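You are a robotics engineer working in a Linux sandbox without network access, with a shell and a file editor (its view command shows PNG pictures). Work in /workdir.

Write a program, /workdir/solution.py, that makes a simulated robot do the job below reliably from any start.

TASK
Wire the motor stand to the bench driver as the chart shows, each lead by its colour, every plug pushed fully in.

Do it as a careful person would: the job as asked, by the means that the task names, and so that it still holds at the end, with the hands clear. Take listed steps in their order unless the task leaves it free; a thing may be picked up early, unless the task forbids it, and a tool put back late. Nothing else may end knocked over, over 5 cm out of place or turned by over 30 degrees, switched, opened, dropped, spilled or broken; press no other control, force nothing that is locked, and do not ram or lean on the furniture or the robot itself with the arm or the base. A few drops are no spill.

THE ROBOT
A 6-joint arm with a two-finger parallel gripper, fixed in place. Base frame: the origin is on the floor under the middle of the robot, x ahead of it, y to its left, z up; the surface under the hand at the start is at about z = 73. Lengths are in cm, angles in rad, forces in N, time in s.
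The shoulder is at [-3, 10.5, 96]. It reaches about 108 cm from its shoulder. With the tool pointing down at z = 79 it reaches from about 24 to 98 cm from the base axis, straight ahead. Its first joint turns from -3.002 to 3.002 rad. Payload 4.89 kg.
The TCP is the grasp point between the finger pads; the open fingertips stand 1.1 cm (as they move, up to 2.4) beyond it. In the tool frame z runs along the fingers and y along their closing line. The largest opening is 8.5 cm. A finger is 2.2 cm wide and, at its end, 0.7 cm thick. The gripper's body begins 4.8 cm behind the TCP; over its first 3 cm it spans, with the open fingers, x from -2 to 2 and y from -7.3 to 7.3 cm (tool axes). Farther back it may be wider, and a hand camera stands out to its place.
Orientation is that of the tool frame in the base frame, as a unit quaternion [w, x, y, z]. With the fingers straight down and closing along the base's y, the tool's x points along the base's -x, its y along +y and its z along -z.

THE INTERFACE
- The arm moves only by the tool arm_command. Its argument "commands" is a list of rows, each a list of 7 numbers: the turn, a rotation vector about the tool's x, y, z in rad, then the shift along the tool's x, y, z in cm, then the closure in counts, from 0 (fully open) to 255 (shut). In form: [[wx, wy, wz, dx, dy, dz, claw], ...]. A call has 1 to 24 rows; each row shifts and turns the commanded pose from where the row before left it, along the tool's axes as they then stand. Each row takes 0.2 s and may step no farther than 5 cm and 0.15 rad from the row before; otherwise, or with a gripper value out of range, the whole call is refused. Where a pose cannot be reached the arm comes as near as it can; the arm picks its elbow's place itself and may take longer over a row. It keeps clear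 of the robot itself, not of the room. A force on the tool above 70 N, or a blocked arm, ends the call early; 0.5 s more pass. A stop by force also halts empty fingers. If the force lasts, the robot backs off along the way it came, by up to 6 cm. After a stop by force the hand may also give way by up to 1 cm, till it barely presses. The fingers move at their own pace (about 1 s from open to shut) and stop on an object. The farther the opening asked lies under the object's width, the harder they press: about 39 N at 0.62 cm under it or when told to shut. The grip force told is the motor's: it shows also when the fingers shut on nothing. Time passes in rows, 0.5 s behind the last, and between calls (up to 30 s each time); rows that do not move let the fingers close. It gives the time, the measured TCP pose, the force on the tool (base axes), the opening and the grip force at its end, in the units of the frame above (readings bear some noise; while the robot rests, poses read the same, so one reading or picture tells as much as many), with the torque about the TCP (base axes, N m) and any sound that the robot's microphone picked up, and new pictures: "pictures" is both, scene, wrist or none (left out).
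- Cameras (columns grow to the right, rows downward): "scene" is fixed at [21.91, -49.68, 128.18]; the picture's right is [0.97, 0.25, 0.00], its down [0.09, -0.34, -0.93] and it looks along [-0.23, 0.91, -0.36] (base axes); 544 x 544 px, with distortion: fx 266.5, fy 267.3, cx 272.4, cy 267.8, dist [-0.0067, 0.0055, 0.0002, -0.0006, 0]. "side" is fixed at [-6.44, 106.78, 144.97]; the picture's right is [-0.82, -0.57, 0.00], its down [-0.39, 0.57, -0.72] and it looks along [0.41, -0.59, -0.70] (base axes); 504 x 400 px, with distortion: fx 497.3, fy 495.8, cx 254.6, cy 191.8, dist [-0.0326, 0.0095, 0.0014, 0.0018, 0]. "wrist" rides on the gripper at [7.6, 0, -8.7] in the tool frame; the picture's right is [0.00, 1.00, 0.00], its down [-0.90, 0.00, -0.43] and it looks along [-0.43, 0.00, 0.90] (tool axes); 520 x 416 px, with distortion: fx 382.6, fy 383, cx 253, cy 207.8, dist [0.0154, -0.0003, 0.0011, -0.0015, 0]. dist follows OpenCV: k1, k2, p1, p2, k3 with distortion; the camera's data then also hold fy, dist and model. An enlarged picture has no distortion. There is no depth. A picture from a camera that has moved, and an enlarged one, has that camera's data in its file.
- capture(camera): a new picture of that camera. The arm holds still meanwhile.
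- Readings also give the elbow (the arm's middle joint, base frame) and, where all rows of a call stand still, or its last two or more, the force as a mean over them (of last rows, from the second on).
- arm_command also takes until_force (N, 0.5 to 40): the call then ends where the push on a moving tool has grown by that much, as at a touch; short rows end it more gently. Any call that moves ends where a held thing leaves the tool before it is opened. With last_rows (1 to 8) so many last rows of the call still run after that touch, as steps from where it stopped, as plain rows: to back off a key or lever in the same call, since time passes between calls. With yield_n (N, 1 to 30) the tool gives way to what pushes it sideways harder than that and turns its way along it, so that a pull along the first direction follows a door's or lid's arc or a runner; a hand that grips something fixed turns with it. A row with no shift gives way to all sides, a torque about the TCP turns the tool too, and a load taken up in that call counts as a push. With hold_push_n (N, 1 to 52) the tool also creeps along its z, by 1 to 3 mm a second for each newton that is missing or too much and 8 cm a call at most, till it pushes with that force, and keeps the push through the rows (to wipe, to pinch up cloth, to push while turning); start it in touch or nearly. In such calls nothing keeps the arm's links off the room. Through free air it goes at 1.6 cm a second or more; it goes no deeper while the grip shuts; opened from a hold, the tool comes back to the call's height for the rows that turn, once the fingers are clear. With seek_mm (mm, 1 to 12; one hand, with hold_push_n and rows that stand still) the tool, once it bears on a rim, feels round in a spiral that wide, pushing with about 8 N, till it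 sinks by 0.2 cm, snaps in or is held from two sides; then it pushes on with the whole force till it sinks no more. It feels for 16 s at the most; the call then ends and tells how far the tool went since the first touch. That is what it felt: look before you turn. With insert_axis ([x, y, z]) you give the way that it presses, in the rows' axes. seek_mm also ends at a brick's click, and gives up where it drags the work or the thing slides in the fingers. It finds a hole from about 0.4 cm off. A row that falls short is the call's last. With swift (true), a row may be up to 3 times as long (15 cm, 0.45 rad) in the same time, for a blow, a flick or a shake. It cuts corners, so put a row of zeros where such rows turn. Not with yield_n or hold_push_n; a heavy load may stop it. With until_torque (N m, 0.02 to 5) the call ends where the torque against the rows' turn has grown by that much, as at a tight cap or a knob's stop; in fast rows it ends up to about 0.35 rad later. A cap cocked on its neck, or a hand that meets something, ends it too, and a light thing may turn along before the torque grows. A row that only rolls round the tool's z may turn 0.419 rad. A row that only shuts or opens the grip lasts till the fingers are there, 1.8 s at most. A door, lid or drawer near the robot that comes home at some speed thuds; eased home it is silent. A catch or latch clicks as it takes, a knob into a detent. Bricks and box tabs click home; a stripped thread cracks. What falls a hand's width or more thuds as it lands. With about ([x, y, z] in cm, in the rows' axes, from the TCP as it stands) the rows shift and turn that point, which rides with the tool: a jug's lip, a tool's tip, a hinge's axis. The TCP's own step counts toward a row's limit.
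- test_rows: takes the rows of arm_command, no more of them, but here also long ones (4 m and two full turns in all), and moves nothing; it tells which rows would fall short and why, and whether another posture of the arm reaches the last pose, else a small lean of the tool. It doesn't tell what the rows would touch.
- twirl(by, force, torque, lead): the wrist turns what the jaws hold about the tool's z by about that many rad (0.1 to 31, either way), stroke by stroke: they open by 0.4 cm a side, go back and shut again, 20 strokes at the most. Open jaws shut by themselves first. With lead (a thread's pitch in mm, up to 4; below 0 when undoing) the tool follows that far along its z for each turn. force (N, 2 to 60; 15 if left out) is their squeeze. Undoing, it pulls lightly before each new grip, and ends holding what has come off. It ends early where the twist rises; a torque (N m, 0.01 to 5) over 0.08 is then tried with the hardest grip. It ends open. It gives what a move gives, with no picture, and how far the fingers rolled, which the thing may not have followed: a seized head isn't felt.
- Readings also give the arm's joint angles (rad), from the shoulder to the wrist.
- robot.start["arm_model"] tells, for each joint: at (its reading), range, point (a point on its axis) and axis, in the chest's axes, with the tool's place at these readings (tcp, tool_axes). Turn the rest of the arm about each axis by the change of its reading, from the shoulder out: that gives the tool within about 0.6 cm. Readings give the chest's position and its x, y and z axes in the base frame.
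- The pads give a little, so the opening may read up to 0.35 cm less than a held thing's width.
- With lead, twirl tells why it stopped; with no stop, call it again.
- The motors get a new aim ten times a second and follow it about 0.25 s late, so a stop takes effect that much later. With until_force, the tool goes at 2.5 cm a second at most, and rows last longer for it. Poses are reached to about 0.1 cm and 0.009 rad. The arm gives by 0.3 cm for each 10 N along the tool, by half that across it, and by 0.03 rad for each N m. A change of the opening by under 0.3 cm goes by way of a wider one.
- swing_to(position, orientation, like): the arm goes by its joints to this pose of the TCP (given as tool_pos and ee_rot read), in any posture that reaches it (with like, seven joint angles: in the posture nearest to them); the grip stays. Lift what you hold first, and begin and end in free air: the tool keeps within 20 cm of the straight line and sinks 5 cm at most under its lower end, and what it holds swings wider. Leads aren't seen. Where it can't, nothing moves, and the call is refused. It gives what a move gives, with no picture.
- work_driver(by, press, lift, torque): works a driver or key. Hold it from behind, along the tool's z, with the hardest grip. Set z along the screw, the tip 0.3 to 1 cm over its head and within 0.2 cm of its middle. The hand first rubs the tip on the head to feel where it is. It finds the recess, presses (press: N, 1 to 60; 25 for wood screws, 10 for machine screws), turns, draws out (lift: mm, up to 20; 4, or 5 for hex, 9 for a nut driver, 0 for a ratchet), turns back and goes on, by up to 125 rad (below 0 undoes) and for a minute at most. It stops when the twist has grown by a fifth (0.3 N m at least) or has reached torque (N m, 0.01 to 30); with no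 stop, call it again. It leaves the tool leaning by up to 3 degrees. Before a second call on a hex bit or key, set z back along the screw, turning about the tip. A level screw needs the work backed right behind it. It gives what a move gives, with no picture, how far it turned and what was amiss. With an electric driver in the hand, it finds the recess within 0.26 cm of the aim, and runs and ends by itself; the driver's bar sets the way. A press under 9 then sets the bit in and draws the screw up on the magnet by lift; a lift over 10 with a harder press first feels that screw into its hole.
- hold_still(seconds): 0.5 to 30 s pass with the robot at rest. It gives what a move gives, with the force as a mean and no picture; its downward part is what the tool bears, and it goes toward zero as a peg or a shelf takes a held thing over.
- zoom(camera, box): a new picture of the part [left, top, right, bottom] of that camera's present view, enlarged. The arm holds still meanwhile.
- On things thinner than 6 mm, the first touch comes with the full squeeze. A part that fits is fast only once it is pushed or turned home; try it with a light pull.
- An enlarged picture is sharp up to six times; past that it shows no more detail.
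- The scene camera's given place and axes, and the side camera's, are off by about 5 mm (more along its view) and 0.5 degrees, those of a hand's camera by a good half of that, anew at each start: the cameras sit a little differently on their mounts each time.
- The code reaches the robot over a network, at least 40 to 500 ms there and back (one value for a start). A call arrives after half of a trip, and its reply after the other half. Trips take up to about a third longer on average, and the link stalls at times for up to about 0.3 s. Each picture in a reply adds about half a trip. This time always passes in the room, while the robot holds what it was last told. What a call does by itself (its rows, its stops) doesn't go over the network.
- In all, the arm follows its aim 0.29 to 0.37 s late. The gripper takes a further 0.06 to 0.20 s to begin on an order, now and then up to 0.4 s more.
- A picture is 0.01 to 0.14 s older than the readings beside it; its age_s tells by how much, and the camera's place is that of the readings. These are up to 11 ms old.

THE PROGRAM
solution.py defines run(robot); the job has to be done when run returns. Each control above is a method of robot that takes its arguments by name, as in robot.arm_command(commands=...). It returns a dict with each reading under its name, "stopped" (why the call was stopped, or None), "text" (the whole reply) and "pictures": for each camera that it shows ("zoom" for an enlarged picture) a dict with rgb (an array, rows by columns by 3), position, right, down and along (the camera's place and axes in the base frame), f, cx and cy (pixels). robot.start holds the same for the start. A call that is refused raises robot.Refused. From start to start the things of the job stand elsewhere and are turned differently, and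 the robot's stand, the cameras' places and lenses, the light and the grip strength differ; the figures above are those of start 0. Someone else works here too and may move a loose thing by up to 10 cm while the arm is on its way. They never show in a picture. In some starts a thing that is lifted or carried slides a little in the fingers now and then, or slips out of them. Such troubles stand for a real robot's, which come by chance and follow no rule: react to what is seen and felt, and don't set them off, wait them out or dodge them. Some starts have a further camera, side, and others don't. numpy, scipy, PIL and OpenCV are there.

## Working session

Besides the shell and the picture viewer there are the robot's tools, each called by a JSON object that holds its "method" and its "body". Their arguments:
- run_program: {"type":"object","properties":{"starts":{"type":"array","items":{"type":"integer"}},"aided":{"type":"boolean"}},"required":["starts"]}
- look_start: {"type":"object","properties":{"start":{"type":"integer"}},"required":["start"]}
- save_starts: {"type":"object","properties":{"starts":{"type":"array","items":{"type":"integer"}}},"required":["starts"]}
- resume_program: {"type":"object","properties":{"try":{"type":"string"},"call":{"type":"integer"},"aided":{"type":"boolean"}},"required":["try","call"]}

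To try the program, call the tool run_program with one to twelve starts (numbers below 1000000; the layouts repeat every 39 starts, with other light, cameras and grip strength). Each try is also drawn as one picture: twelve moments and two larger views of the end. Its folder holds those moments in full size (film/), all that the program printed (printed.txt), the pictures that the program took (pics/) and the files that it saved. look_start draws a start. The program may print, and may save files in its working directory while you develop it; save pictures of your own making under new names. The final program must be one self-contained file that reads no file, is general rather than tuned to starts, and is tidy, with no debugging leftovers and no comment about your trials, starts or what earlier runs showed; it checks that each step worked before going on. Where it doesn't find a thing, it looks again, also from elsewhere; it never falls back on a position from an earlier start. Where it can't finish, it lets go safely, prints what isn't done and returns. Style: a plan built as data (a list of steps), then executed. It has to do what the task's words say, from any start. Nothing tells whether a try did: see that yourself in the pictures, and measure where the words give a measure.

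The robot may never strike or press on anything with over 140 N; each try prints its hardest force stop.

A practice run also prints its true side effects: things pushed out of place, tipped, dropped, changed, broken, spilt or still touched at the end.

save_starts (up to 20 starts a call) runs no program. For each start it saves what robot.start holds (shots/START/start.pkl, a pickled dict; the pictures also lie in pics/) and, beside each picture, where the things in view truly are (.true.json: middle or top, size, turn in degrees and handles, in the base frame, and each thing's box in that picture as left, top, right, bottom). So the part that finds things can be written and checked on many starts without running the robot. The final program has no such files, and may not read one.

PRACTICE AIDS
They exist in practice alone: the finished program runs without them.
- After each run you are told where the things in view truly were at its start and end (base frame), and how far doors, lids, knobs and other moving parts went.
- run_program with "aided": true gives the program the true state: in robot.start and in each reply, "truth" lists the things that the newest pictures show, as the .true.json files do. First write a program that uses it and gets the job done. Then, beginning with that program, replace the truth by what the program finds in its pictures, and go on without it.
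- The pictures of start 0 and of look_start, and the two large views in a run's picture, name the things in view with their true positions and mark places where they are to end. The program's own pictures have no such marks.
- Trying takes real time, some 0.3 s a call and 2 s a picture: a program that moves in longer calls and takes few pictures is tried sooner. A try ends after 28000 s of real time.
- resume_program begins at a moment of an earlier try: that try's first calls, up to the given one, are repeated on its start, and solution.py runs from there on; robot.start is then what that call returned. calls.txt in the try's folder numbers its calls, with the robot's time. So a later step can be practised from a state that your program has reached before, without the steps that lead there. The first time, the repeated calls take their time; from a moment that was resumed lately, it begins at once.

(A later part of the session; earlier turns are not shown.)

View /workdir/tmp/m1.png

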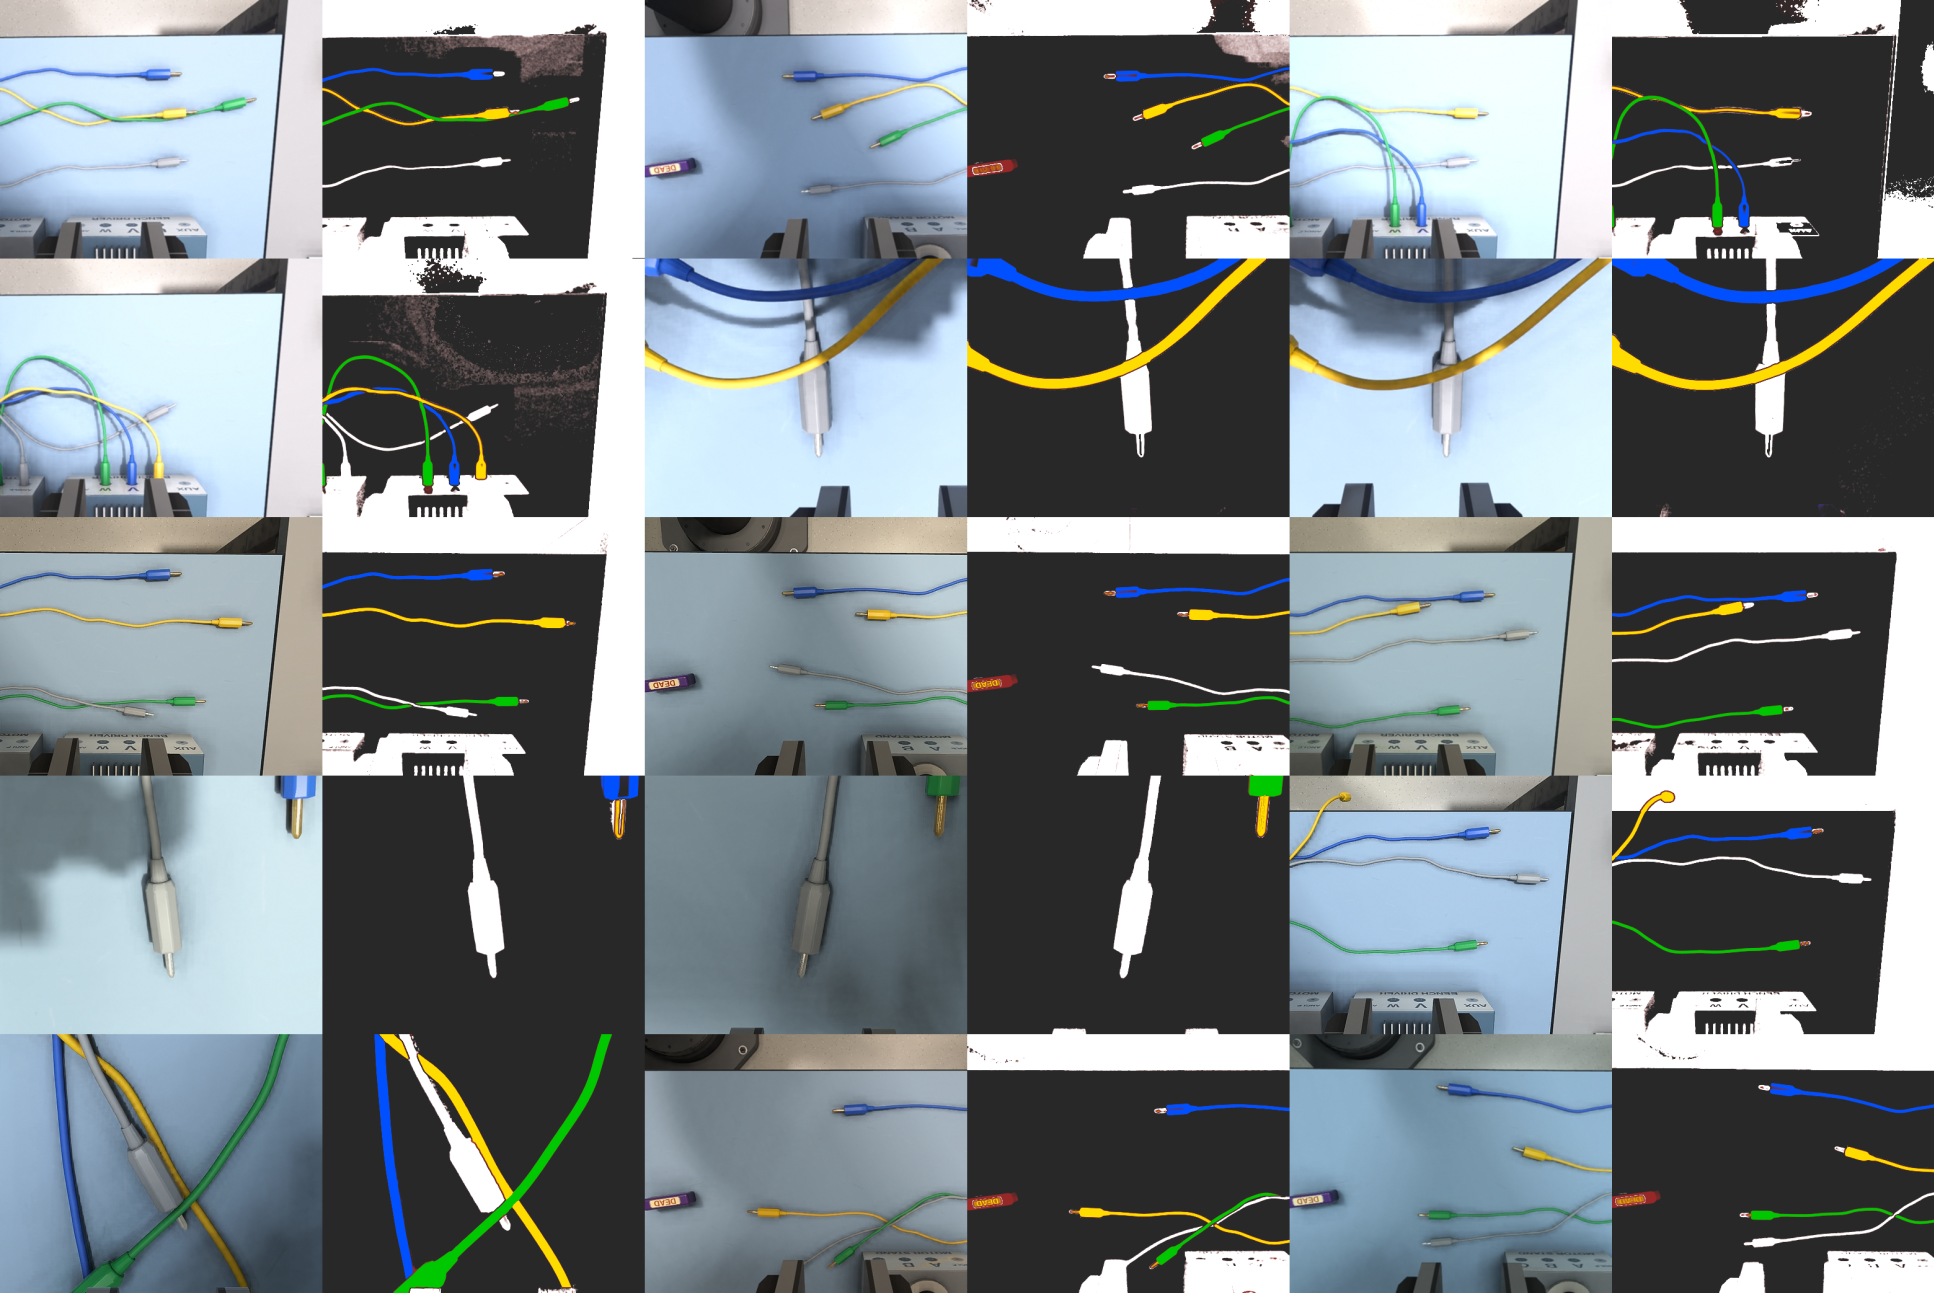

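```bash
cd /workdir/dev; ls -la; cat mk.sh; cat lib.py; wc -l p1.py p2.py p3.py p4.py dbg.py
```

```text
total 148
drwxr-xr-x 2 agent agent  4096 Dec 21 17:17 .
drwxr-xr-x 8 agent agent  4096 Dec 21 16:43 ..
-rw-r--r-- 1 agent agent  2426 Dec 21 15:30 base.py
-rw-r--r-- 1 agent agent  6107 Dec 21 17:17 dbg.py
-rw-r--r-- 1 agent agent   953 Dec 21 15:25 geo.py
-rw-r--r-- 1 agent agent  1343 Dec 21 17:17 lib.py
-rwxr-xr-x 1 agent agent   304 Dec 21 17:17 mk.sh
-rw-r--r-- 1 agent agent 15210 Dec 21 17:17 p1.py
-rw-r--r-- 1 agent agent 16158 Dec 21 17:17 p2.py
-rw-r--r-- 1 agent agent  6204 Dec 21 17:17 p3.py
-rw-r--r-- 1 agent agent 26152 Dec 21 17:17 p4.py
-rw-r--r-- 1 agent agent  2655 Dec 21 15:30 t1.py
-rw-r--r-- 1 agent agent   588 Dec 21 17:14 t10.py
-rw-r--r-- 1 agent agent  1324 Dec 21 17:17 t11.py
-rw-r--r-- 1 agent agent  1326 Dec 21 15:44 t2.py
-rw-r--r-- 1 agent agent   659 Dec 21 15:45 t3.py
-rw-r--r-- 1 agent agent   836 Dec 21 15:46 t4.py
-rw-r--r-- 1 agent agent  1431 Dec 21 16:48 t5.py
-rw-r--r-- 1 agent agent  1081 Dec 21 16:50 t6.py
-rw-r--r-- 1 agent agent   418 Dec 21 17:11 t7.py
-rw-r--r-- 1 agent agent   849 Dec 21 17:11 t8.py
-rw-r--r-- 1 agent agent   977 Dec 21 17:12 t9.py
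-rw-r--r-- 1 agent agent   591 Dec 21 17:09 x1.py
#!/bin/bash
cd /workdir/dev
if [ "$1" = final ]; then cat p1.py p2.py p3.py p4.py > ../solution.py; else cat p1.py p2.py p3.py p4.py dbg.py $1 > ../solution.py; fi
cd /workdir/tmp && python3 -c "
import sys; sys.dont_write_bytecode=True; sys.path.insert(0,'..'); import solution" && wc -l ../solution.py
import sys,glob,gzip,pickle,time
sys.path.insert(0,'/workdir/tmp')
from mont import mont
exec(''.join(open(f'/workdir/dev/p{k}.py').read() for k in (1,2,3,4)))
np.set_printoptions(precision=2,suppress=True,linewidth=170)
def unpack(d):
    v=View.__new__(View); v.__dict__.update(d); v.rgb=d['rgb'].astype(np.float32); return v
def load(f):
    D=pickle.load(gzip.open(f)); s=D['bench']; b=Bench([Box(*x) for x in s['boxes']])
    b.top=np.unpackbits(s['top']).reshape(Bench.SHAPE)>0; b.seated={b.sockets[k]:c for k,c in s['seated'].items()}
    D['bench']=b; D['views']=[unpack(v) for v in D['views']]; return D
src=open('/workdir/dev/dbg.py').read(); exec(src[src.index('def _drawfit'):src.index("@_wrap(None, 'fit_plug')")]); exec(src[src.index('def _draw(ov'):src.index("@_wrap(Job, 'survey')")])
bgr=lambda v: v.rgb[...,::-1].astype(np.uint8).copy()
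def jview(f):
    import json
    J=json.load(open(f[:-4]+'.json')); J['rgb']=cv2.imread(f)[...,::-1]; far=np.array(J['position'])+np.array([[0,0,-.2],[0,.001,-.2],[.001,0,-.2]])+5*np.array(J['down'])
    return View(J,np.array(J['position']),np.zeros(6),[far,far])
def paint(L):
    pal=np.array([[255,255,255],[0,200,0],[0,220,255],[255,80,0]],np.float32)
    I=40+L[...,4:]*np.array([0,0,110]); return np.clip(I*(1-L[...,:4].max(2,keepdims=True))+L[...,:4]@pal,0,255).astype(np.uint8)
  384 p1.py
  297 p2.py
  126 p3.py
  525 p4.py
  113 dbg.py
 1445 total
```

```bash
cd /workdir/dev; cat p1.py
```

```text
"""Wire the motor stand to the bench driver as the chart shows, each lead by its colour.

The hand camera finds the sockets, calibrates itself on them and reads the chart. The wiring
becomes a list of steps, one for each plug, which is then worked off. Lengths are in cm, angles
in rad and forces in N.
"""
from dataclasses import astuple, dataclass, replace
from functools import cache
from typing import Callable

import cv2
import numpy as np
from scipy import ndimage
from scipy.optimize import least_squares
from scipy.sparse.csgraph import dijkstra
from scipy.spatial.distance import cdist
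from scipy.spatial.transform import Rotation

UP = np.array([0.0, 0.0, 1.0])
COLOURS = ("grey", "green", "yellow", "blue")

# The boxes. Sockets are named from left to right, as one faces them.
SOCKET_NAMES = {"driver": ("AUX", "U", "V", "W", "ANGLE"), "stand": ("ANGLE", "A", "B", "C")}
GREY_SOCKETS = ("AUX", "ANGLE")
SOCKET_PITCH = 3.5
SOCKET_HEIGHT = 4.0
BOX_MARGIN = 2.0
BOX_DEPTH = 8.0
BOX_HEIGHT = 8.0
ROUGH_BENCH_Z = 73.0

# The leads. Places on a plug count back from the front of its body.
PLUG_RADIUS = 0.6
BODY_LENGTH = 3.0
PLUG_TAIL = 3.85
PIN_LENGTH = {"grey": 1.4, "green": 1.6, "yellow": 1.6, "blue": 1.6}
CABLE_RADIUS = 0.225
LEAD_LENGTH = 41.0

# The hand.
CAMERA_PLACE = np.array([7.6, 0.0, -8.7])
CAMERA_TILT = np.radians(25.5)
FINGERTIP = 2.37
WIDE_OPEN = 8.7
ASTRIDE = 2.1
SHUT = 0.0
# From the fingertips up, with the fingers nearly shut: the tool's z, and the half sizes in x and y.
HAND_OUTLINE = ((2.37, 1.1, 1.8), (1.6, 1.1, 2.4), (-1.5, 1.4, 2.6), (-2.5, 1.45, 4.4), (-4.0, 1.95, 5.2),
                (-7.3, 1.95, 6.7), (-10.3, 3.8, 4.0), (-22.0, 4.2, 4.2))
HAND_FITTINGS = (((6.3, -1.6, -12.0), (10.0, 1.6, -8.3)), ((-5.4, -1.8, -12.0), (-3.0, 1.8, -8.4)))

# The arm.
WRIST_LENGTH = 24.2
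WRIST_ASIDE = 13.4
WRIST_AHEAD = 10.0
ARM_REACH = 80.5
BODY_RADIUS = 33.0
WRIST_TURN = 2.9


class Trouble(Exception):
    """A step did not work out."""


# ---------------------------------------------------------------- geometry

def heading(yaw):
    return np.array([np.cos(yaw), np.sin(yaw), 0.0])


def bearing(vector):
    return np.arctan2(vector[..., 1], vector[..., 0])


def wrap(angle):
    return (angle + np.pi) % (2 * np.pi) - np.pi


def frame(yaw, pitch=0.0):
    """Axes ahead, left and up, turned by yaw and with the nose raised by pitch."""
    yaw, pitch = np.broadcast_arrays(yaw, pitch)
    cy, sy, cp, sp = np.cos(yaw), np.sin(yaw), np.cos(pitch), np.sin(pitch)
    rows = [[cy * cp, -sy, -cy * sp], [sy * cp, cy, -sy * sp], [sp, 0 * sp, cp]]
    return np.moveaxis(np.array(rows), (0, 1), (-2, -1))


def grid(*axes):
    return np.stack(np.meshgrid(*axes, indexing="ij"), axis=-1)


def spread(half, step):
    count = int(round(half / step))
    return np.arange(-count, count + 1) * step


def corners(low, high):
    return grid(*np.transpose([low, high])).reshape(-1, 3)


def disc(radius):
    size = 2 * int(round(radius)) + 1
    return cv2.getStructuringElement(cv2.MORPH_ELLIPSE, (size, size))


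@dataclass(frozen=True)
class Pose:
    """The tool with its camera behind, facing yaw; lean tips the fingers forward, roll to the left."""
    position: np.ndarray
    yaw: float
    lean: float = 0.0
    roll: float = 0.0

    @property
    def axes(self):
        cos, sin = np.cos(self.roll), np.sin(self.roll)
        return frame(self.yaw, self.lean) @ [[-1, 0, 0], [0, cos, sin], [0, sin, -cos]]

    def shifted(self, by):
        return replace(self, position=self.position + by)

    def towards(self, other, share):
        return Pose(*(a + share * (b - a) for a, b in zip(astuple(self), astuple(other))))

    @staticmethod
    def placing(tool_point, at, *angles):
        """The pose that brings a point of the tool frame to a place."""
        return Pose(at - Pose(at, *angles).axes @ tool_point, *angles)

    @staticmethod
    def viewing(target, distance, yaw, slant, lead=0.0):
        """The camera sees the target slant from the vertical, with its axis lead farther ahead."""
        eye = target + distance * (np.cos(slant) * UP - np.sin(slant) * heading(yaw))
        return Pose.placing(CAMERA_PLACE, eye, yaw, slant + lead - CAMERA_TILT)


@dataclass(frozen=True)
class Box:
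    """A box: the middle of its row of sockets, and the heading that leads into them."""
    name: str
    middle: np.ndarray
    yaw: float

    @property
    def half_width(self):
        return (len(SOCKET_NAMES[self.name]) - 1) * SOCKET_PITCH / 2 + BOX_MARGIN

    @property
    def sockets(self):
        names = SOCKET_NAMES[self.name]
        left = heading(self.yaw + np.pi / 2)
        return [Socket(self.name, name, self.middle + left * SOCKET_PITCH * ((len(names) - 1) / 2 - k), self.yaw)
                for k, name in enumerate(names)]


@dataclass(frozen=True, eq=False)
class Socket:
    box: str
    name: str
    place: np.ndarray
    yaw: float

    def __str__(self):
        return f"{self.box} {self.name}"


@dataclass(frozen=True, eq=False)
class Plug:
    """A plug: the middle of its body's front, and where its pin points."""
    colour: str
    front: np.ndarray
    yaw: float
    pitch: float = 0.0
    score: float = 0.0

    @property
    def axis(self):
        return frame(self.yaw, self.pitch)[:, 0]

    def behind(self, distance):
        return self.front - distance * self.axis


# ---------------------------------------------------------------- pictures

class View:
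    """A picture of the hand camera, placed by the tool's reading and the camera's mount."""

    def __init__(self, picture, tool_position, mount, fingers):
        self.rgb = np.asarray(picture["rgb"], np.float32)
        self.lens = np.array([[picture["f"], 0, picture["cx"]],
                              [0, picture.get("fy", picture["f"]), picture["cy"]], [0, 0, 1.0]])
        self.dist = np.asarray(picture.get("dist", np.zeros(5)), float)
        self.told_axes = np.array([picture["right"], picture["down"], picture["along"]], float).T
        self.tool_position = tool_position
        self.fingers = fingers
        self.set_mount(mount)

    def set_mount(self, mount):
        self.position = self.tool_position + self.told_axes @ mount[:3]
        self.axes = self.told_axes @ Rotation.from_rotvec(mount[3:]).as_matrix()

    def project(self, points):
        local = (points - self.position) @ self.axes
        depth = np.maximum(local[..., 2], 0.1)
        x, y = np.clip(local[..., 0] / depth, -2, 2), np.clip(local[..., 1] / depth, -2, 2)
        k1, k2, p1, p2, _ = self.dist
        r2 = x * x + y * y
        gain = 1 + k1 * r2 + k2 * r2 * r2
        u = x * gain + 2 * p1 * x * y + p2 * (r2 + 2 * x * x)
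        v = y * gain + 2 * p2 * x * y + p1 * (r2 + 2 * y * y)
        return np.stack([u, v], axis=-1) * np.diag(self.lens)[:2] + self.lens[:2, 2]

    def outline(self, points):
        """The convex outline of points, as a mask."""
        mask = np.zeros(self.rgb.shape[:2], np.uint8)
        cv2.fillConvexPoly(mask, cv2.convexHull(self.project(points).round().astype(np.int32)), 1)
        return mask > 0

    def unhidden(self):
        """The pixels that the fingers leave free."""
        return ~(self.outline(self.fingers[0]) | self.outline(self.fingers[1]))

    def sample(self, image, points):
        return lookup(image, self.project(points))


def lookup(image, pixels):
    """The image at pixels, given in an array of at least three dimensions; zero outside of it."""
    flat = pixels.reshape(-1, pixels.shape[-2], 2).astype(np.float32)
    image = np.asarray(image, np.float32)
    parts = [cv2.remap(image, flat[k:k + 30000], None, cv2.INTER_LINEAR) for k in range(0, len(flat), 30000)]
    return np.concatenate(parts).reshape(pixels.shape[:-1] + image.shape[2:])


# ---------------------------------------------------------------- sockets

def socket_template(grey, step):
    radius = np.linalg.norm(grid(spread(1.05, step), spread(1.05, step)), axis=-1)
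    collar = 0.6 if grey else 0.1
    shades = np.interp(radius, [0.18, 0.24, 0.27, 0.32, 0.77, 0.83], [0.1, 0.8, 0.8, collar, collar, 1.0])
    return shades.astype(np.float32)


def upright_patch(middle, yaw, half_width, half_height, step):
    offsets = grid(spread(half_height, step), spread(half_width, step))
    return middle + offsets[..., :1] * UP + offsets[..., 1:] * heading(yaw + np.pi / 2)


def find_boxes(view, yaw):
    """Sweeps an upright plane through the picture for rows of sockets; gives the boxes by name."""
    step, reach = 0.07, 42.0
    shade = view.rgb.mean(axis=2)
    origin = np.append(view.position[:2], ROUGH_BENCH_Z + SOCKET_HEIGHT)
    templates = [socket_template(grey, step) for grey in (False, True)]
    scores, places = [], []
    for ahead in np.arange(10.0, 55.0, 0.15):
        patch = upright_patch(origin + ahead * heading(yaw), yaw, reach, 1.05, step)
        strip = view.sample(shade, patch)
        scores.append([cv2.matchTemplate(strip, t, cv2.TM_CCOEFF_NORMED)[0] for t in templates])
        places.append(patch[len(patch) // 2, len(patch) // 2:][:len(scores[0][0])])
    dark, grey = np.moveaxis(np.nan_to_num(scores), 1, 0)
    places = np.array(places)

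    best = np.maximum(dark, grey)
    peaks = (best > 0.72) & (best == ndimage.maximum_filter(best, (11, 21)))
    darks, greys = places[peaks & (dark > grey)], places[peaks & (grey > dark)]
    boxes = {}
    for middle in darks:
        for left in darks:
            across = left - middle
            row_yaw = np.arctan2(across[1], across[0]) - np.pi / 2
            if abs(np.linalg.norm(across) - SOCKET_PITCH) > 0.4 or abs(wrap(row_yaw - yaw)) > 0.7:
                continue

            def has(points, count):
                return len(points) > 0 and cdist([middle + count * across], points).min() < 0.4 * abs(count)

            if has(darks, -1) and has(greys, 2):
                name = "driver" if has(greys, -2) else "stand"
                boxes[name] = Box(name, middle if name == "driver" else middle + across / 2, wrap(row_yaw))
    return boxes


def spot_socket(view, socket, reach=1.2):
    """The pixel of an empty socket's middle, sought round where it is expected, or None."""
    step = 0.03
    patch = upright_patch(socket.place, socket.yaw, reach + 1.05, reach + 1.05, step)
    template = socket_template(socket.name in GREY_SOCKETS, step)
    score = cv2.matchTemplate(view.sample(view.rgb.mean(axis=2), patch), template, cv2.TM_CCOEFF_NORMED)
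    row, column = np.unravel_index(np.argmax(score), score.shape)
    if score[row, column] < 0.85 or min(row, column) == 0 or max(row, column) == len(score) - 1:
        return None
    if view.sample(view.unhidden(), patch)[row:row + len(template), column:column + len(template)].min() < 0.5:
        return None

    def summit(before, peak, after):
        return 0.5 * (before - after) / min(before - 2 * peak + after, -1e-9)

    up = (row + summit(*score[row - 1:row + 2, column]) - len(score) // 2) * step
    left = (column + summit(*score[row, column - 1:column + 2]) - len(score) // 2) * step
    return view.project(socket.place + up * UP + left * heading(socket.yaw + np.pi / 2))


def calibrate(views, boxes, mount):
    """Fits the camera's mount and both boxes to the sockets seen; gives them and the misfit in pixels."""
    sockets = [s for box in boxes for s in box.sockets]
    seen = [(view, k, spot_socket(view, socket)) for view in views for k, socket in enumerate(sockets)]
    seen = [sighting for sighting in seen if sighting[2] is not None]
    if any(sum(sockets[k].box == box.name for _, k, _ in seen) < 8 for box in boxes):
        raise Trouble("too few sockets are in view")

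    def unpack(x):
        return [Box(box.name, x[6 + 4 * k:9 + 4 * k], x[9 + 4 * k]) for k, box in enumerate(boxes)]

    def misfit(x):
        for view in views:
            view.set_mount(x[:6])
        places = [s.place for box in unpack(x) for s in box.sockets]
        errors = [view.project(places[k]) - pixel for view, k, pixel in seen]
        return np.concatenate(errors + [(x[:6] - mount) / [1, 1, 1, 0.02, 0.02, 0.02]])

    guess = np.concatenate([mount] + [np.append(box.middle, box.yaw) for box in boxes])
    fit = least_squares(misfit, guess, loss="soft_l1", f_scale=0.5, x_scale="jac")
    return fit.x[:6], unpack(fit.x), np.median(np.abs(misfit(fit.x)))


# ---------------------------------------------------------------- chart

def chart_dots(view, faintest):
    """The chart's row of socket dots, from left to right as one faces it, or None."""
    darkest = cv2.GaussianBlur(view.rgb.min(axis=2), (0, 0), 0.7)
    paper = cv2.morphologyEx(darkest, cv2.MORPH_CLOSE, disc(15))
    ink = (darkest < faintest * paper).astype(np.uint8)
    depth = cv2.GaussianBlur(cv2.distanceTransform(ink, cv2.DIST_L2, 5), (0, 0), 1.0)
    _, _, stats, centres = cv2.connectedComponentsWithStats((depth > 3.8).astype(np.uint8))
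    dots = centres[stats[:, 2:4].max(axis=1) < 16]
    count = sum(len(names) for names in SOCKET_NAMES.values())
    split = len(SOCKET_NAMES["driver"]) - 1
    for first in dots:
        for last in dots:
            length = np.linalg.norm(last - first)
            if first[0] - last[0] < 120:
                continue
            along = (last - first) / length
            ahead, aside = (dots - first) @ along, (dots - first) @ [along[1], -along[0]]
            row = np.flatnonzero((np.abs(aside) < 3) & (ahead > -1) & (ahead < length + 1))
            if len(row) != count:
                continue
            row = row[np.argsort(ahead[row])]
            gaps = np.diff(ahead[row])
            even = np.delete(gaps, split)
            if 15 < even.max() < 1.3 * even.min() and 1.3 < gaps[split] / even.mean() < 3:
                return dots[row]
    return None


def read_chart(view):
    """For each colour its socket on the stand and on the driver, or None if the chart is not clear."""
    rows = (chart_dots(view, faintest) for faintest in (0.7, 0.8, 0.88, 0.6))
    dots = next((row for row in rows if row is not None), None)
    if dots is None:
        return None
    right = (dots[-1] - dots[0]) / np.linalg.norm(dots[-1] - dots[0])
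    below = np.array([-right[1], right[0]])
    pitch = np.median(np.linalg.norm(np.diff(dots, axis=0), axis=1))
    offsets = grid(np.linspace(0.56, 0.66, 4), spread(0.3, 0.02)) * pitch
    labels = [(box, name) for box in ("driver", "stand") for name in SOCKET_NAMES[box]]
    wiring = {}
    for dot, label in zip(dots, labels):
        profile = lookup(view.rgb, dot + offsets[..., :1] * below + offsets[..., 1:] * right).mean(axis=0)
        paper = profile[np.argmax(profile.min(axis=1))]
        red, green, blue = line = profile[np.argmin(profile.min(axis=1))] / np.maximum(paper, 1)
        if line.min() > 0.88:
            continue
        if line.max() < 1.3 * line.min():
            colour = "grey"
        elif blue > max(red, green):
            colour = "blue"
        else:
            colour = "green" if green > red else "yellow"
        wiring.setdefault(colour, []).append(label)
    complete = all([box for box, _ in wiring.get(colour, [])] == ["driver", "stand"] for colour in COLOURS)
    return wiring if complete else None
```

```bash
cd /workdir/dev; cat p2.py
```

```text
# ---------------------------------------------------------------- the bench

def ramp(value, low, high):
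    return np.clip((value - low) / (high - low), 0, 1)


def tints(rgb):
    """Red and blue, each against green, on a log scale: the same in light and in shade."""
    level = np.log(rgb + 6)
    return level[..., [0, 2]] - level[..., [1]]


def lead_colours(rgb, on_bench):
    """For each pixel, how surely it shows each of COLOURS, and lastly anything but the bench."""
    rgb = cv2.GaussianBlur(rgb, (0, 0), 0.6)
    tint, clipped = tints(rgb), rgb > 248
    sound = on_bench[..., None] & ~(clipped[..., [0, 2]] | clipped[..., [1]])
    ground = np.array([np.median(tint[..., k][sound[..., k] if sound[..., k].mean() > 0.1 * on_bench.mean() else on_bench])
                       for k in range(2)])
    for tolerance in (0.06, 0.04):
        bare = sound * (np.linalg.norm((tint - ground) * sound, axis=2, keepdims=True) < tolerance).astype(np.float32)
        ground = (cv2.blur(tint * bare, (61, 61)) + 0.01 * ground) / (cv2.blur(bare, (61, 61)) + 0.01)
    red, blue = np.moveaxis(tint - ground, 2, 0)
    # A clipped channel may be brighter than it reads, so it is no sign of a lead.
    red = np.where(clipped[..., 1], np.minimum(red, 0), red)
    blue = np.where(clipped[..., 2], np.maximum(blue, -np.maximum(red, 0)), blue)
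    is_green = ramp(np.minimum(-red, -blue), 0.12, 0.35)
    is_yellow = ramp(-blue, 0.3, 0.55) * ramp(red, -0.14, -0.02)
    is_blue = ramp(blue - red, 0.16, 0.34) * ramp(blue, 0.02, 0.08) * ramp(-red, -0.05, 0.02)
    is_grey = ramp(np.minimum(red, -1.5 * blue), 0.03, 0.07) * ramp(np.hypot(red, blue), 0.38, 0.3)
    is_grey *= ramp(2.2 * red + blue, -0.04, 0.02)
    is_grey *= 1 - cv2.dilate(ramp(-blue, 0.33, 0.45).astype(np.float32), disc(2))
    layers = [is_grey, is_green, is_yellow, is_blue]
    return np.dstack(layers + [np.max(layers + [ramp(np.hypot(red, blue), 0.15, 0.35)], axis=0)])


class Bench:
    """What is known of the bench, on a grid of cells laid out from the front of the boxes."""
    CELL = 0.1
    CORNER = np.array([-36.0, -56.0])
    SHAPE = (480, 1020)

    def __init__(self, boxes):
        self.boxes = boxes
        self.sockets = {(s.box, s.name): s for box in boxes for s in box.sockets}
        self.yaw = float(np.mean([box.yaw for box in boxes]))
        self.origin = np.mean([s.place for s in self.sockets.values()], axis=0) - SOCKET_HEIGHT * UP
        self.seated = {}
        cells = grid(np.arange(self.SHAPE[0]), np.arange(self.SHAPE[1])) * self.CELL + self.CORNER
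        self.places = self.at(cells[..., 0], cells[..., 1], PLUG_RADIUS)
        self.top = (np.abs(cells[..., 0] + 10) < 9) & (np.abs(cells[..., 1]) < 22)

    @property
    def z(self):
        return self.origin[2]

    def at(self, ahead, left, up=0.0):
        return self.origin + np.stack(np.broadcast_arrays(ahead, left, up), axis=-1) @ frame(self.yaw).T

    def local(self, points):
        return (points - self.origin) @ frame(self.yaw)

    def read(self, layer, points):
        """A layer of the grid at points, which come in an array of at least two dimensions."""
        cells = (self.local(points)[..., :2] - self.CORNER) / self.CELL
        return lookup(layer, cells[None, ..., ::-1])[0]

    def distance_to(self, mask):
        return cv2.distanceTransform((~mask).astype(np.uint8), cv2.DIST_L2, 5) * self.CELL

    def solids(self):
        """The boxes, what stands on them, the chart and the seated plugs: (origin, yaw, low, high)."""
        solids = [(self.origin, self.yaw, (BOX_DEPTH + 1, -23, 0), (30, 23, 27))]
        for box in self.boxes:
            foot, half = box.middle - SOCKET_HEIGHT * UP, box.half_width
            solids.append((foot, box.yaw, (0, -half, 0), (BOX_DEPTH, half, BOX_HEIGHT)))
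            solids.append((foot, box.yaw, (1.2, 2 - half, 0), (BOX_DEPTH, half - 2, BOX_HEIGHT + 4)))
        for socket in self.seated:
            solids.append((socket.place, socket.yaw, (-PLUG_TAIL, -0.7, -0.7), (0, 0.7, 0.7)))
        return solids

    def clearance(self, points):
        """The distance from each point to the nearest solid."""
        gaps = []
        for origin, yaw, low, high in self.solids():
            local = (points - origin) @ frame(yaw)
            gaps.append(np.linalg.norm(local - np.clip(local, low, high), axis=-1))
        return np.min(gaps, axis=0)

    def colours(self, view):
        """The lead colours in a picture, and the pixels where nothing stands before the bench."""
        free = view.unhidden()
        for origin, yaw, low, high in self.solids()[1:]:
            free &= ~view.outline(origin + corners(np.subtract(low, 0.12), np.add(high, 0.12)) @ frame(yaw).T)
        pixels = view.project(self.places[::2, ::2][self.top[::2, ::2]])
        inside = np.all((pixels > 0) & (pixels < free.shape[::-1]), axis=1)
        on_bench = np.zeros(free.shape, np.uint8)
        if inside.sum() > 2:
            cv2.fillConvexPoly(on_bench, cv2.convexHull(pixels[inside].astype(np.int32)), 1)
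        on_bench = free & (on_bench > 0)
        if on_bench.sum() < 1000:
            return np.zeros(free.shape + (len(COLOURS) + 1,), np.float32), on_bench
        return lead_colours(view.rgb, on_bench), free

    def overlook(self, views):
        """Lays pictures onto the grid, each cell from the camera that sees it most steeply."""
        layers = np.zeros(self.SHAPE + (len(COLOURS) + 1,), np.float32)
        steepness = np.zeros(self.SHAPE)
        for view in views:
            colours, free = self.colours(view)
            pixels = view.project(self.places)
            offset = np.linalg.norm(self.places[..., :2] - view.position[:2], axis=-1)
            steep = (lookup(free, pixels) > 0.99) / (offset + 1)
            better = steep > steepness
            layers[better] = lookup(colours, pixels)[better]
            steepness[better] = steep[better]
        return Overview(self, layers, steepness > 0)

    def learn_top(self, overview):
        """The bench's top is the convex outline of the bare surface before the boxes."""
        bare = overview.seen & (overview.anything < 0.3)
        bare = cv2.morphologyEx(bare.astype(np.uint8), cv2.MORPH_OPEN, disc(8))
        _, parts = cv2.connectedComponents(bare)
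        _, wholes = cv2.connectedComponents(cv2.dilate(bare, disc(15)))
        whole = np.bincount(wholes[self.top & (bare > 0)], minlength=1).argmax()
        cells = np.argwhere((wholes == whole) & (parts > 0))[:, ::-1].astype(np.int32)
        top = np.zeros(self.SHAPE, np.uint8)
        cv2.fillConvexPoly(top, cv2.convexHull(cells), 1)
        self.top = cv2.erode(top, disc(4)) > 0


def lengths_from(place, points):
    """How far it is along a lead from a place to each of its points; short gaps are bridged."""
    gaps = cdist(points, points) + 1e-6
    offsets = np.linalg.norm((points - place)[:, :2], axis=1)
    return offsets.min() + dijkstra(np.where(gaps < 8, np.maximum(gaps, 1.5 * gaps - 0.6), 0), indices=offsets.argmin())


class Overview:
    """The leads on the bench, as seen at one time."""

    def __init__(self, bench, layers, seen):
        self.bench, self.seen = bench, seen
        self.anything = layers[..., -1]
        self.things = (self.anything > 0.5) & bench.top
        self.layers = layers
        self.plugs = cache(self.find_plugs)

    def layer(self, colour):
        return self.layers[..., COLOURS.index(colour)] * self.bench.top

    def find_plugs(self, colour):
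        """The loose plugs of a colour, the surest first."""
        own = self.layer(colour)
        others = np.max([self.layer(other) for other in COLOURS if other != colour], axis=0)
        stack = np.dstack([own, others, own if colour == "grey" else self.layer("yellow")])
        thick = cv2.filter2D(own, -1, disc(5) / disc(5).sum())
        seeds = np.argwhere((thick > 0.62) & (thick == cv2.dilate(thick, disc(12))))
        tried, found = [], []
        for seed in sorted(map(tuple, seeds), key=lambda cell: -thick[cell]):
            place = self.bench.places[seed]
            if len(tried) < 10 and all(np.linalg.norm(place - other) > 1.2 for other in tried):
                tried.append(place)
                found.append(self.match_plug(colour, stack, place))
        plugs = []
        for plug in sorted(found, key=lambda p: -p.score):
            if plug.score > 0.55 and all(np.linalg.norm(plug.behind(1.5) - p.behind(1.5)) > 1.2 for p in plugs):
                plugs.append(plug)
        return plugs

    def share(self, layer, place, yaw, ahead, aside):
        """The mean of a layer over two strips, one on either side of a line through a place."""
        across = np.arange(*aside, Bench.CELL)
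        offsets = grid(np.arange(*ahead, Bench.CELL), np.concatenate([across, -across]), [0.0])[:, :, 0]
        return self.bench.read(layer, place + offsets @ frame(yaw).T).mean()

    def others(self, colour):
        return (self.things & (self.layer(colour) < 0.25)).astype(np.float32)

    def crowding(self, plug):
        """Whether a cable lies beside a plug, and whether it is covered or hemmed in by something thick."""
        foreign = np.max([self.layer(colour) for colour in COLOURS if colour != plug.colour], axis=0)
        thick = cv2.morphologyEx(self.things.astype(np.uint8), cv2.MORPH_OPEN, disc(4))
        covered = self.share(foreign * (1 - self.layer(plug.colour)), plug.front, plug.yaw, (-3.0, -0.6), (0.05, 0.4)) > 0.07
        hemmed = self.share(thick, plug.front, plug.yaw, (-3.1, -0.7), (1.0, 1.9)) > 0.06
        return self.share(self.things, plug.front, plug.yaw, (-3.2, -0.6), (0.85, 1.9)) > 0.02, covered or hemmed

    def course(self, colour):
        """Points along the middle of a lead, and the lead's direction at each."""
        own = self.layer(colour) > 0.5
        cells, points = self.bench.places[own], self.bench.places[::3, ::3][own[::3, ::3]]
        if len(points) < 10:
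            raise Trouble(f"the {colour} lead is not in sight")
        for _ in range(2):
            near = cdist(points, cells) < 0.9
            points = near @ cells / np.maximum(near.sum(axis=1, keepdims=True), 1)
        spreads = [np.cov(cells[row, :2].T) if row.sum() > 25 else np.eye(2) for row in cdist(points, cells) < 1.4]
        sizes, directions = np.linalg.eigh(spreads)
        slender = sizes[:, 1] > 2.5 * sizes[:, 0]
        if slender.sum() < 5:
            raise Trouble(f"the {colour} lead is not in sight")
        return points[slender], np.arctan2(directions[slender, 1, 1], directions[slender, 0, 1])

    def match_plug(self, colour, stack, near):
        """The best fit of a plug's pattern with its body near a place."""
        step = Bench.CELL
        ahead, aside = np.moveaxis(grid(spread(4.8, step) - 1.5, spread(1.3, step)), 2, 0)
        pattern = np.zeros(ahead.shape + (3,), np.float32)
        for start, end, inner, outer, weights in (
                (-2.85, -0.05, 0.0, 0.55, (0.7, 0.3, 0)),       # body
                (-3.0, 0.0, 0.75, 1.15, (-0.6, 0, 0)),          # beside the body
                (0.15, 0.75, 0.35, 0.75, (-0.3, 0, 0)),         # beside the pin
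                (-4.0, -3.2, 0.45, 0.85, (-0.2, 0, 0)),         # beside the sleeve
                (-6.0, -3.0, 0.0, 0.25, (0.2, 0.1, 0)),         # cable
                (0.25, 1.25, 0.0, 0.15, (0, 0, 0.1)),           # pin
                (2.0, 3.2, 0.0, 0.45, (-0.3, 0, 0))):           # beyond the pin
            zone = (ahead > start) & (ahead < end) & (np.abs(aside) >= inner) & (np.abs(aside) < outer)
            pattern[zone] += np.array(weights) / zone.sum()
        offsets = grid(spread(4.8 + 1.5, step), spread(1.3 + 0.5, step), [0.0])[:, :, 0]

        def best_at(yaw):
            places = near + offsets @ frame(yaw).T
            score = cv2.matchTemplate(self.bench.read(stack, places), pattern, cv2.TM_CCORR)
            weight = np.exp((score - score.max()) / 0.01)
            rows, columns = ahead.shape[0] // 2, ahead.shape[1] // 2
            middle = np.average(places[rows:-rows, columns:-columns], axis=(0, 1), weights=weight)
            return Plug(colour, middle + 1.5 * heading(yaw), wrap(yaw), 0.0, float(score.max()))

        rough = max((best_at(yaw) for yaw in np.arange(0, 2 * np.pi, 0.12)), key=lambda p: p.score)
        return max((best_at(rough.yaw + turn) for turn in spread(0.1, 0.02)), key=lambda p: p.score)


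# ---------------------------------------------------------------- a plug from close by

def plug_contour(view, plug, hidden):
    """Points on a plug's outline in its own axes, the outline's normals in the picture, and weights."""
    pin = PIN_LENGTH[plug.colour]
    angles = (np.arange(8) + 0.5) * np.pi / 4
    profiles = ([(0, 0.65), (-2.7, 0.65), (-BODY_LENGTH, 0.46)],
                [(-BODY_LENGTH, 0.36), (-PLUG_TAIL, 0.27)],
                [(0, 0.21), (pin - 0.2, 0.21), (pin, 0.08)],
                [(-PLUG_TAIL, 0.25), (-PLUG_TAIL - 1, 0.35)])
    parts = [np.array([(s, r * np.cos(a), r * np.sin(a)) for s, r in profile for a in angles]) for profile in profiles]

    def pixels(points):
        return view.project(plug.front + points @ frame(plug.yaw, plug.pitch).T).astype(np.float32)

    hulls = [cv2.convexHull(pixels(part), returnPoints=False)[:, 0] for part in parts]
    outlines = [pixels(part[hull]) for part, hull in zip(parts, hulls)]
    points, normals, weights = [], [], []
    for k in range(3):
        rim = parts[k][hulls[k]]
        for a, b in zip(rim, np.roll(rim, -1, axis=0)):
            edge = pixels(b) - pixels(a)
            lengthwise = abs(a[0] - b[0]) > 0.5
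            count = int(np.ceil(np.linalg.norm(b - a) / (0.2 if lengthwise else 0.08)))
            for point in a + np.outer((np.arange(count) + 0.5) / count, b - a):
                pixel = tuple(map(float, pixels(point)))
                inside = any(cv2.pointPolygonTest(outlines[j], pixel, False) >= 0 for j in range(4) if j != k)
                if not inside and not hidden[0] < point[0] < hidden[1]:
                    points.append(point)
                    normals.append(np.array([edge[1], -edge[0]]) / max(np.linalg.norm(edge), 1e-6))
                    weights.append(2.0 if k == 2 and not lengthwise else 1.0)
    return np.array(points), np.array(normals), np.array(weights) / np.sum(weights)


def outline_match(view, contour, fronts, axes, blur):
    """For many poses of a plug, how much of its outline lies on edges of the picture."""
    points, normals, weights = contour
    width = max(blur * view.lens[0, 0] / np.linalg.norm(fronts[0] - view.position), 0.8)
    level = np.log(view.rgb.mean(axis=2, keepdims=True) + 10)
    features = cv2.GaussianBlur(np.dstack([level, 1.5 * tints(view.rgb)]), (0, 0), 0.7 * width)
    pixels = view.project(fronts[:, None] + points @ axes.transpose(0, 2, 1))
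    change = lookup(features, pixels + width * normals) - lookup(features, pixels - width * normals)
    contrast = np.linalg.norm(change, axis=2)
    return (contrast / (contrast + 0.2)) @ weights


def fit_plug(views, guess, doubt, hidden=(0, 0)):
    """Moves a plug till its outline lies on the pictures' edges.

    The doubt is given as ahead, left, up, yaw and pitch; hidden is a stretch of the plug that is left out.
    """
    random = np.random.default_rng(0)
    plug, best = guess, np.zeros((1, 5))
    for scale, blur, count in ((1.0, 0.1, 8000), (0.25, 0.05, 3000), (0.1, 0.025, 2000), (0.03, 0.015, 1500)):
        trials = np.vstack([best, best[random.integers(len(best), size=count)] + scale * random.normal(size=(count, 5))])
        moves = trials * doubt
        fronts = guess.front + moves[:, :3] @ frame(guess.yaw).T
        yaws, pitches = guess.yaw + moves[:, 3], guess.pitch + moves[:, 4]
        scores = np.mean([outline_match(view, plug_contour(view, plug, hidden), fronts, frame(yaws, pitches), blur)
                          for view in views], axis=0)
        order = np.argsort(0.004 * np.sum(trials ** 2, axis=1) - scores)[:40]
        best, top = trials[order], order[0]
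        plug = Plug(guess.colour, fronts[top], yaws[top], pitches[top], float(scores[top]))
    return plug
```

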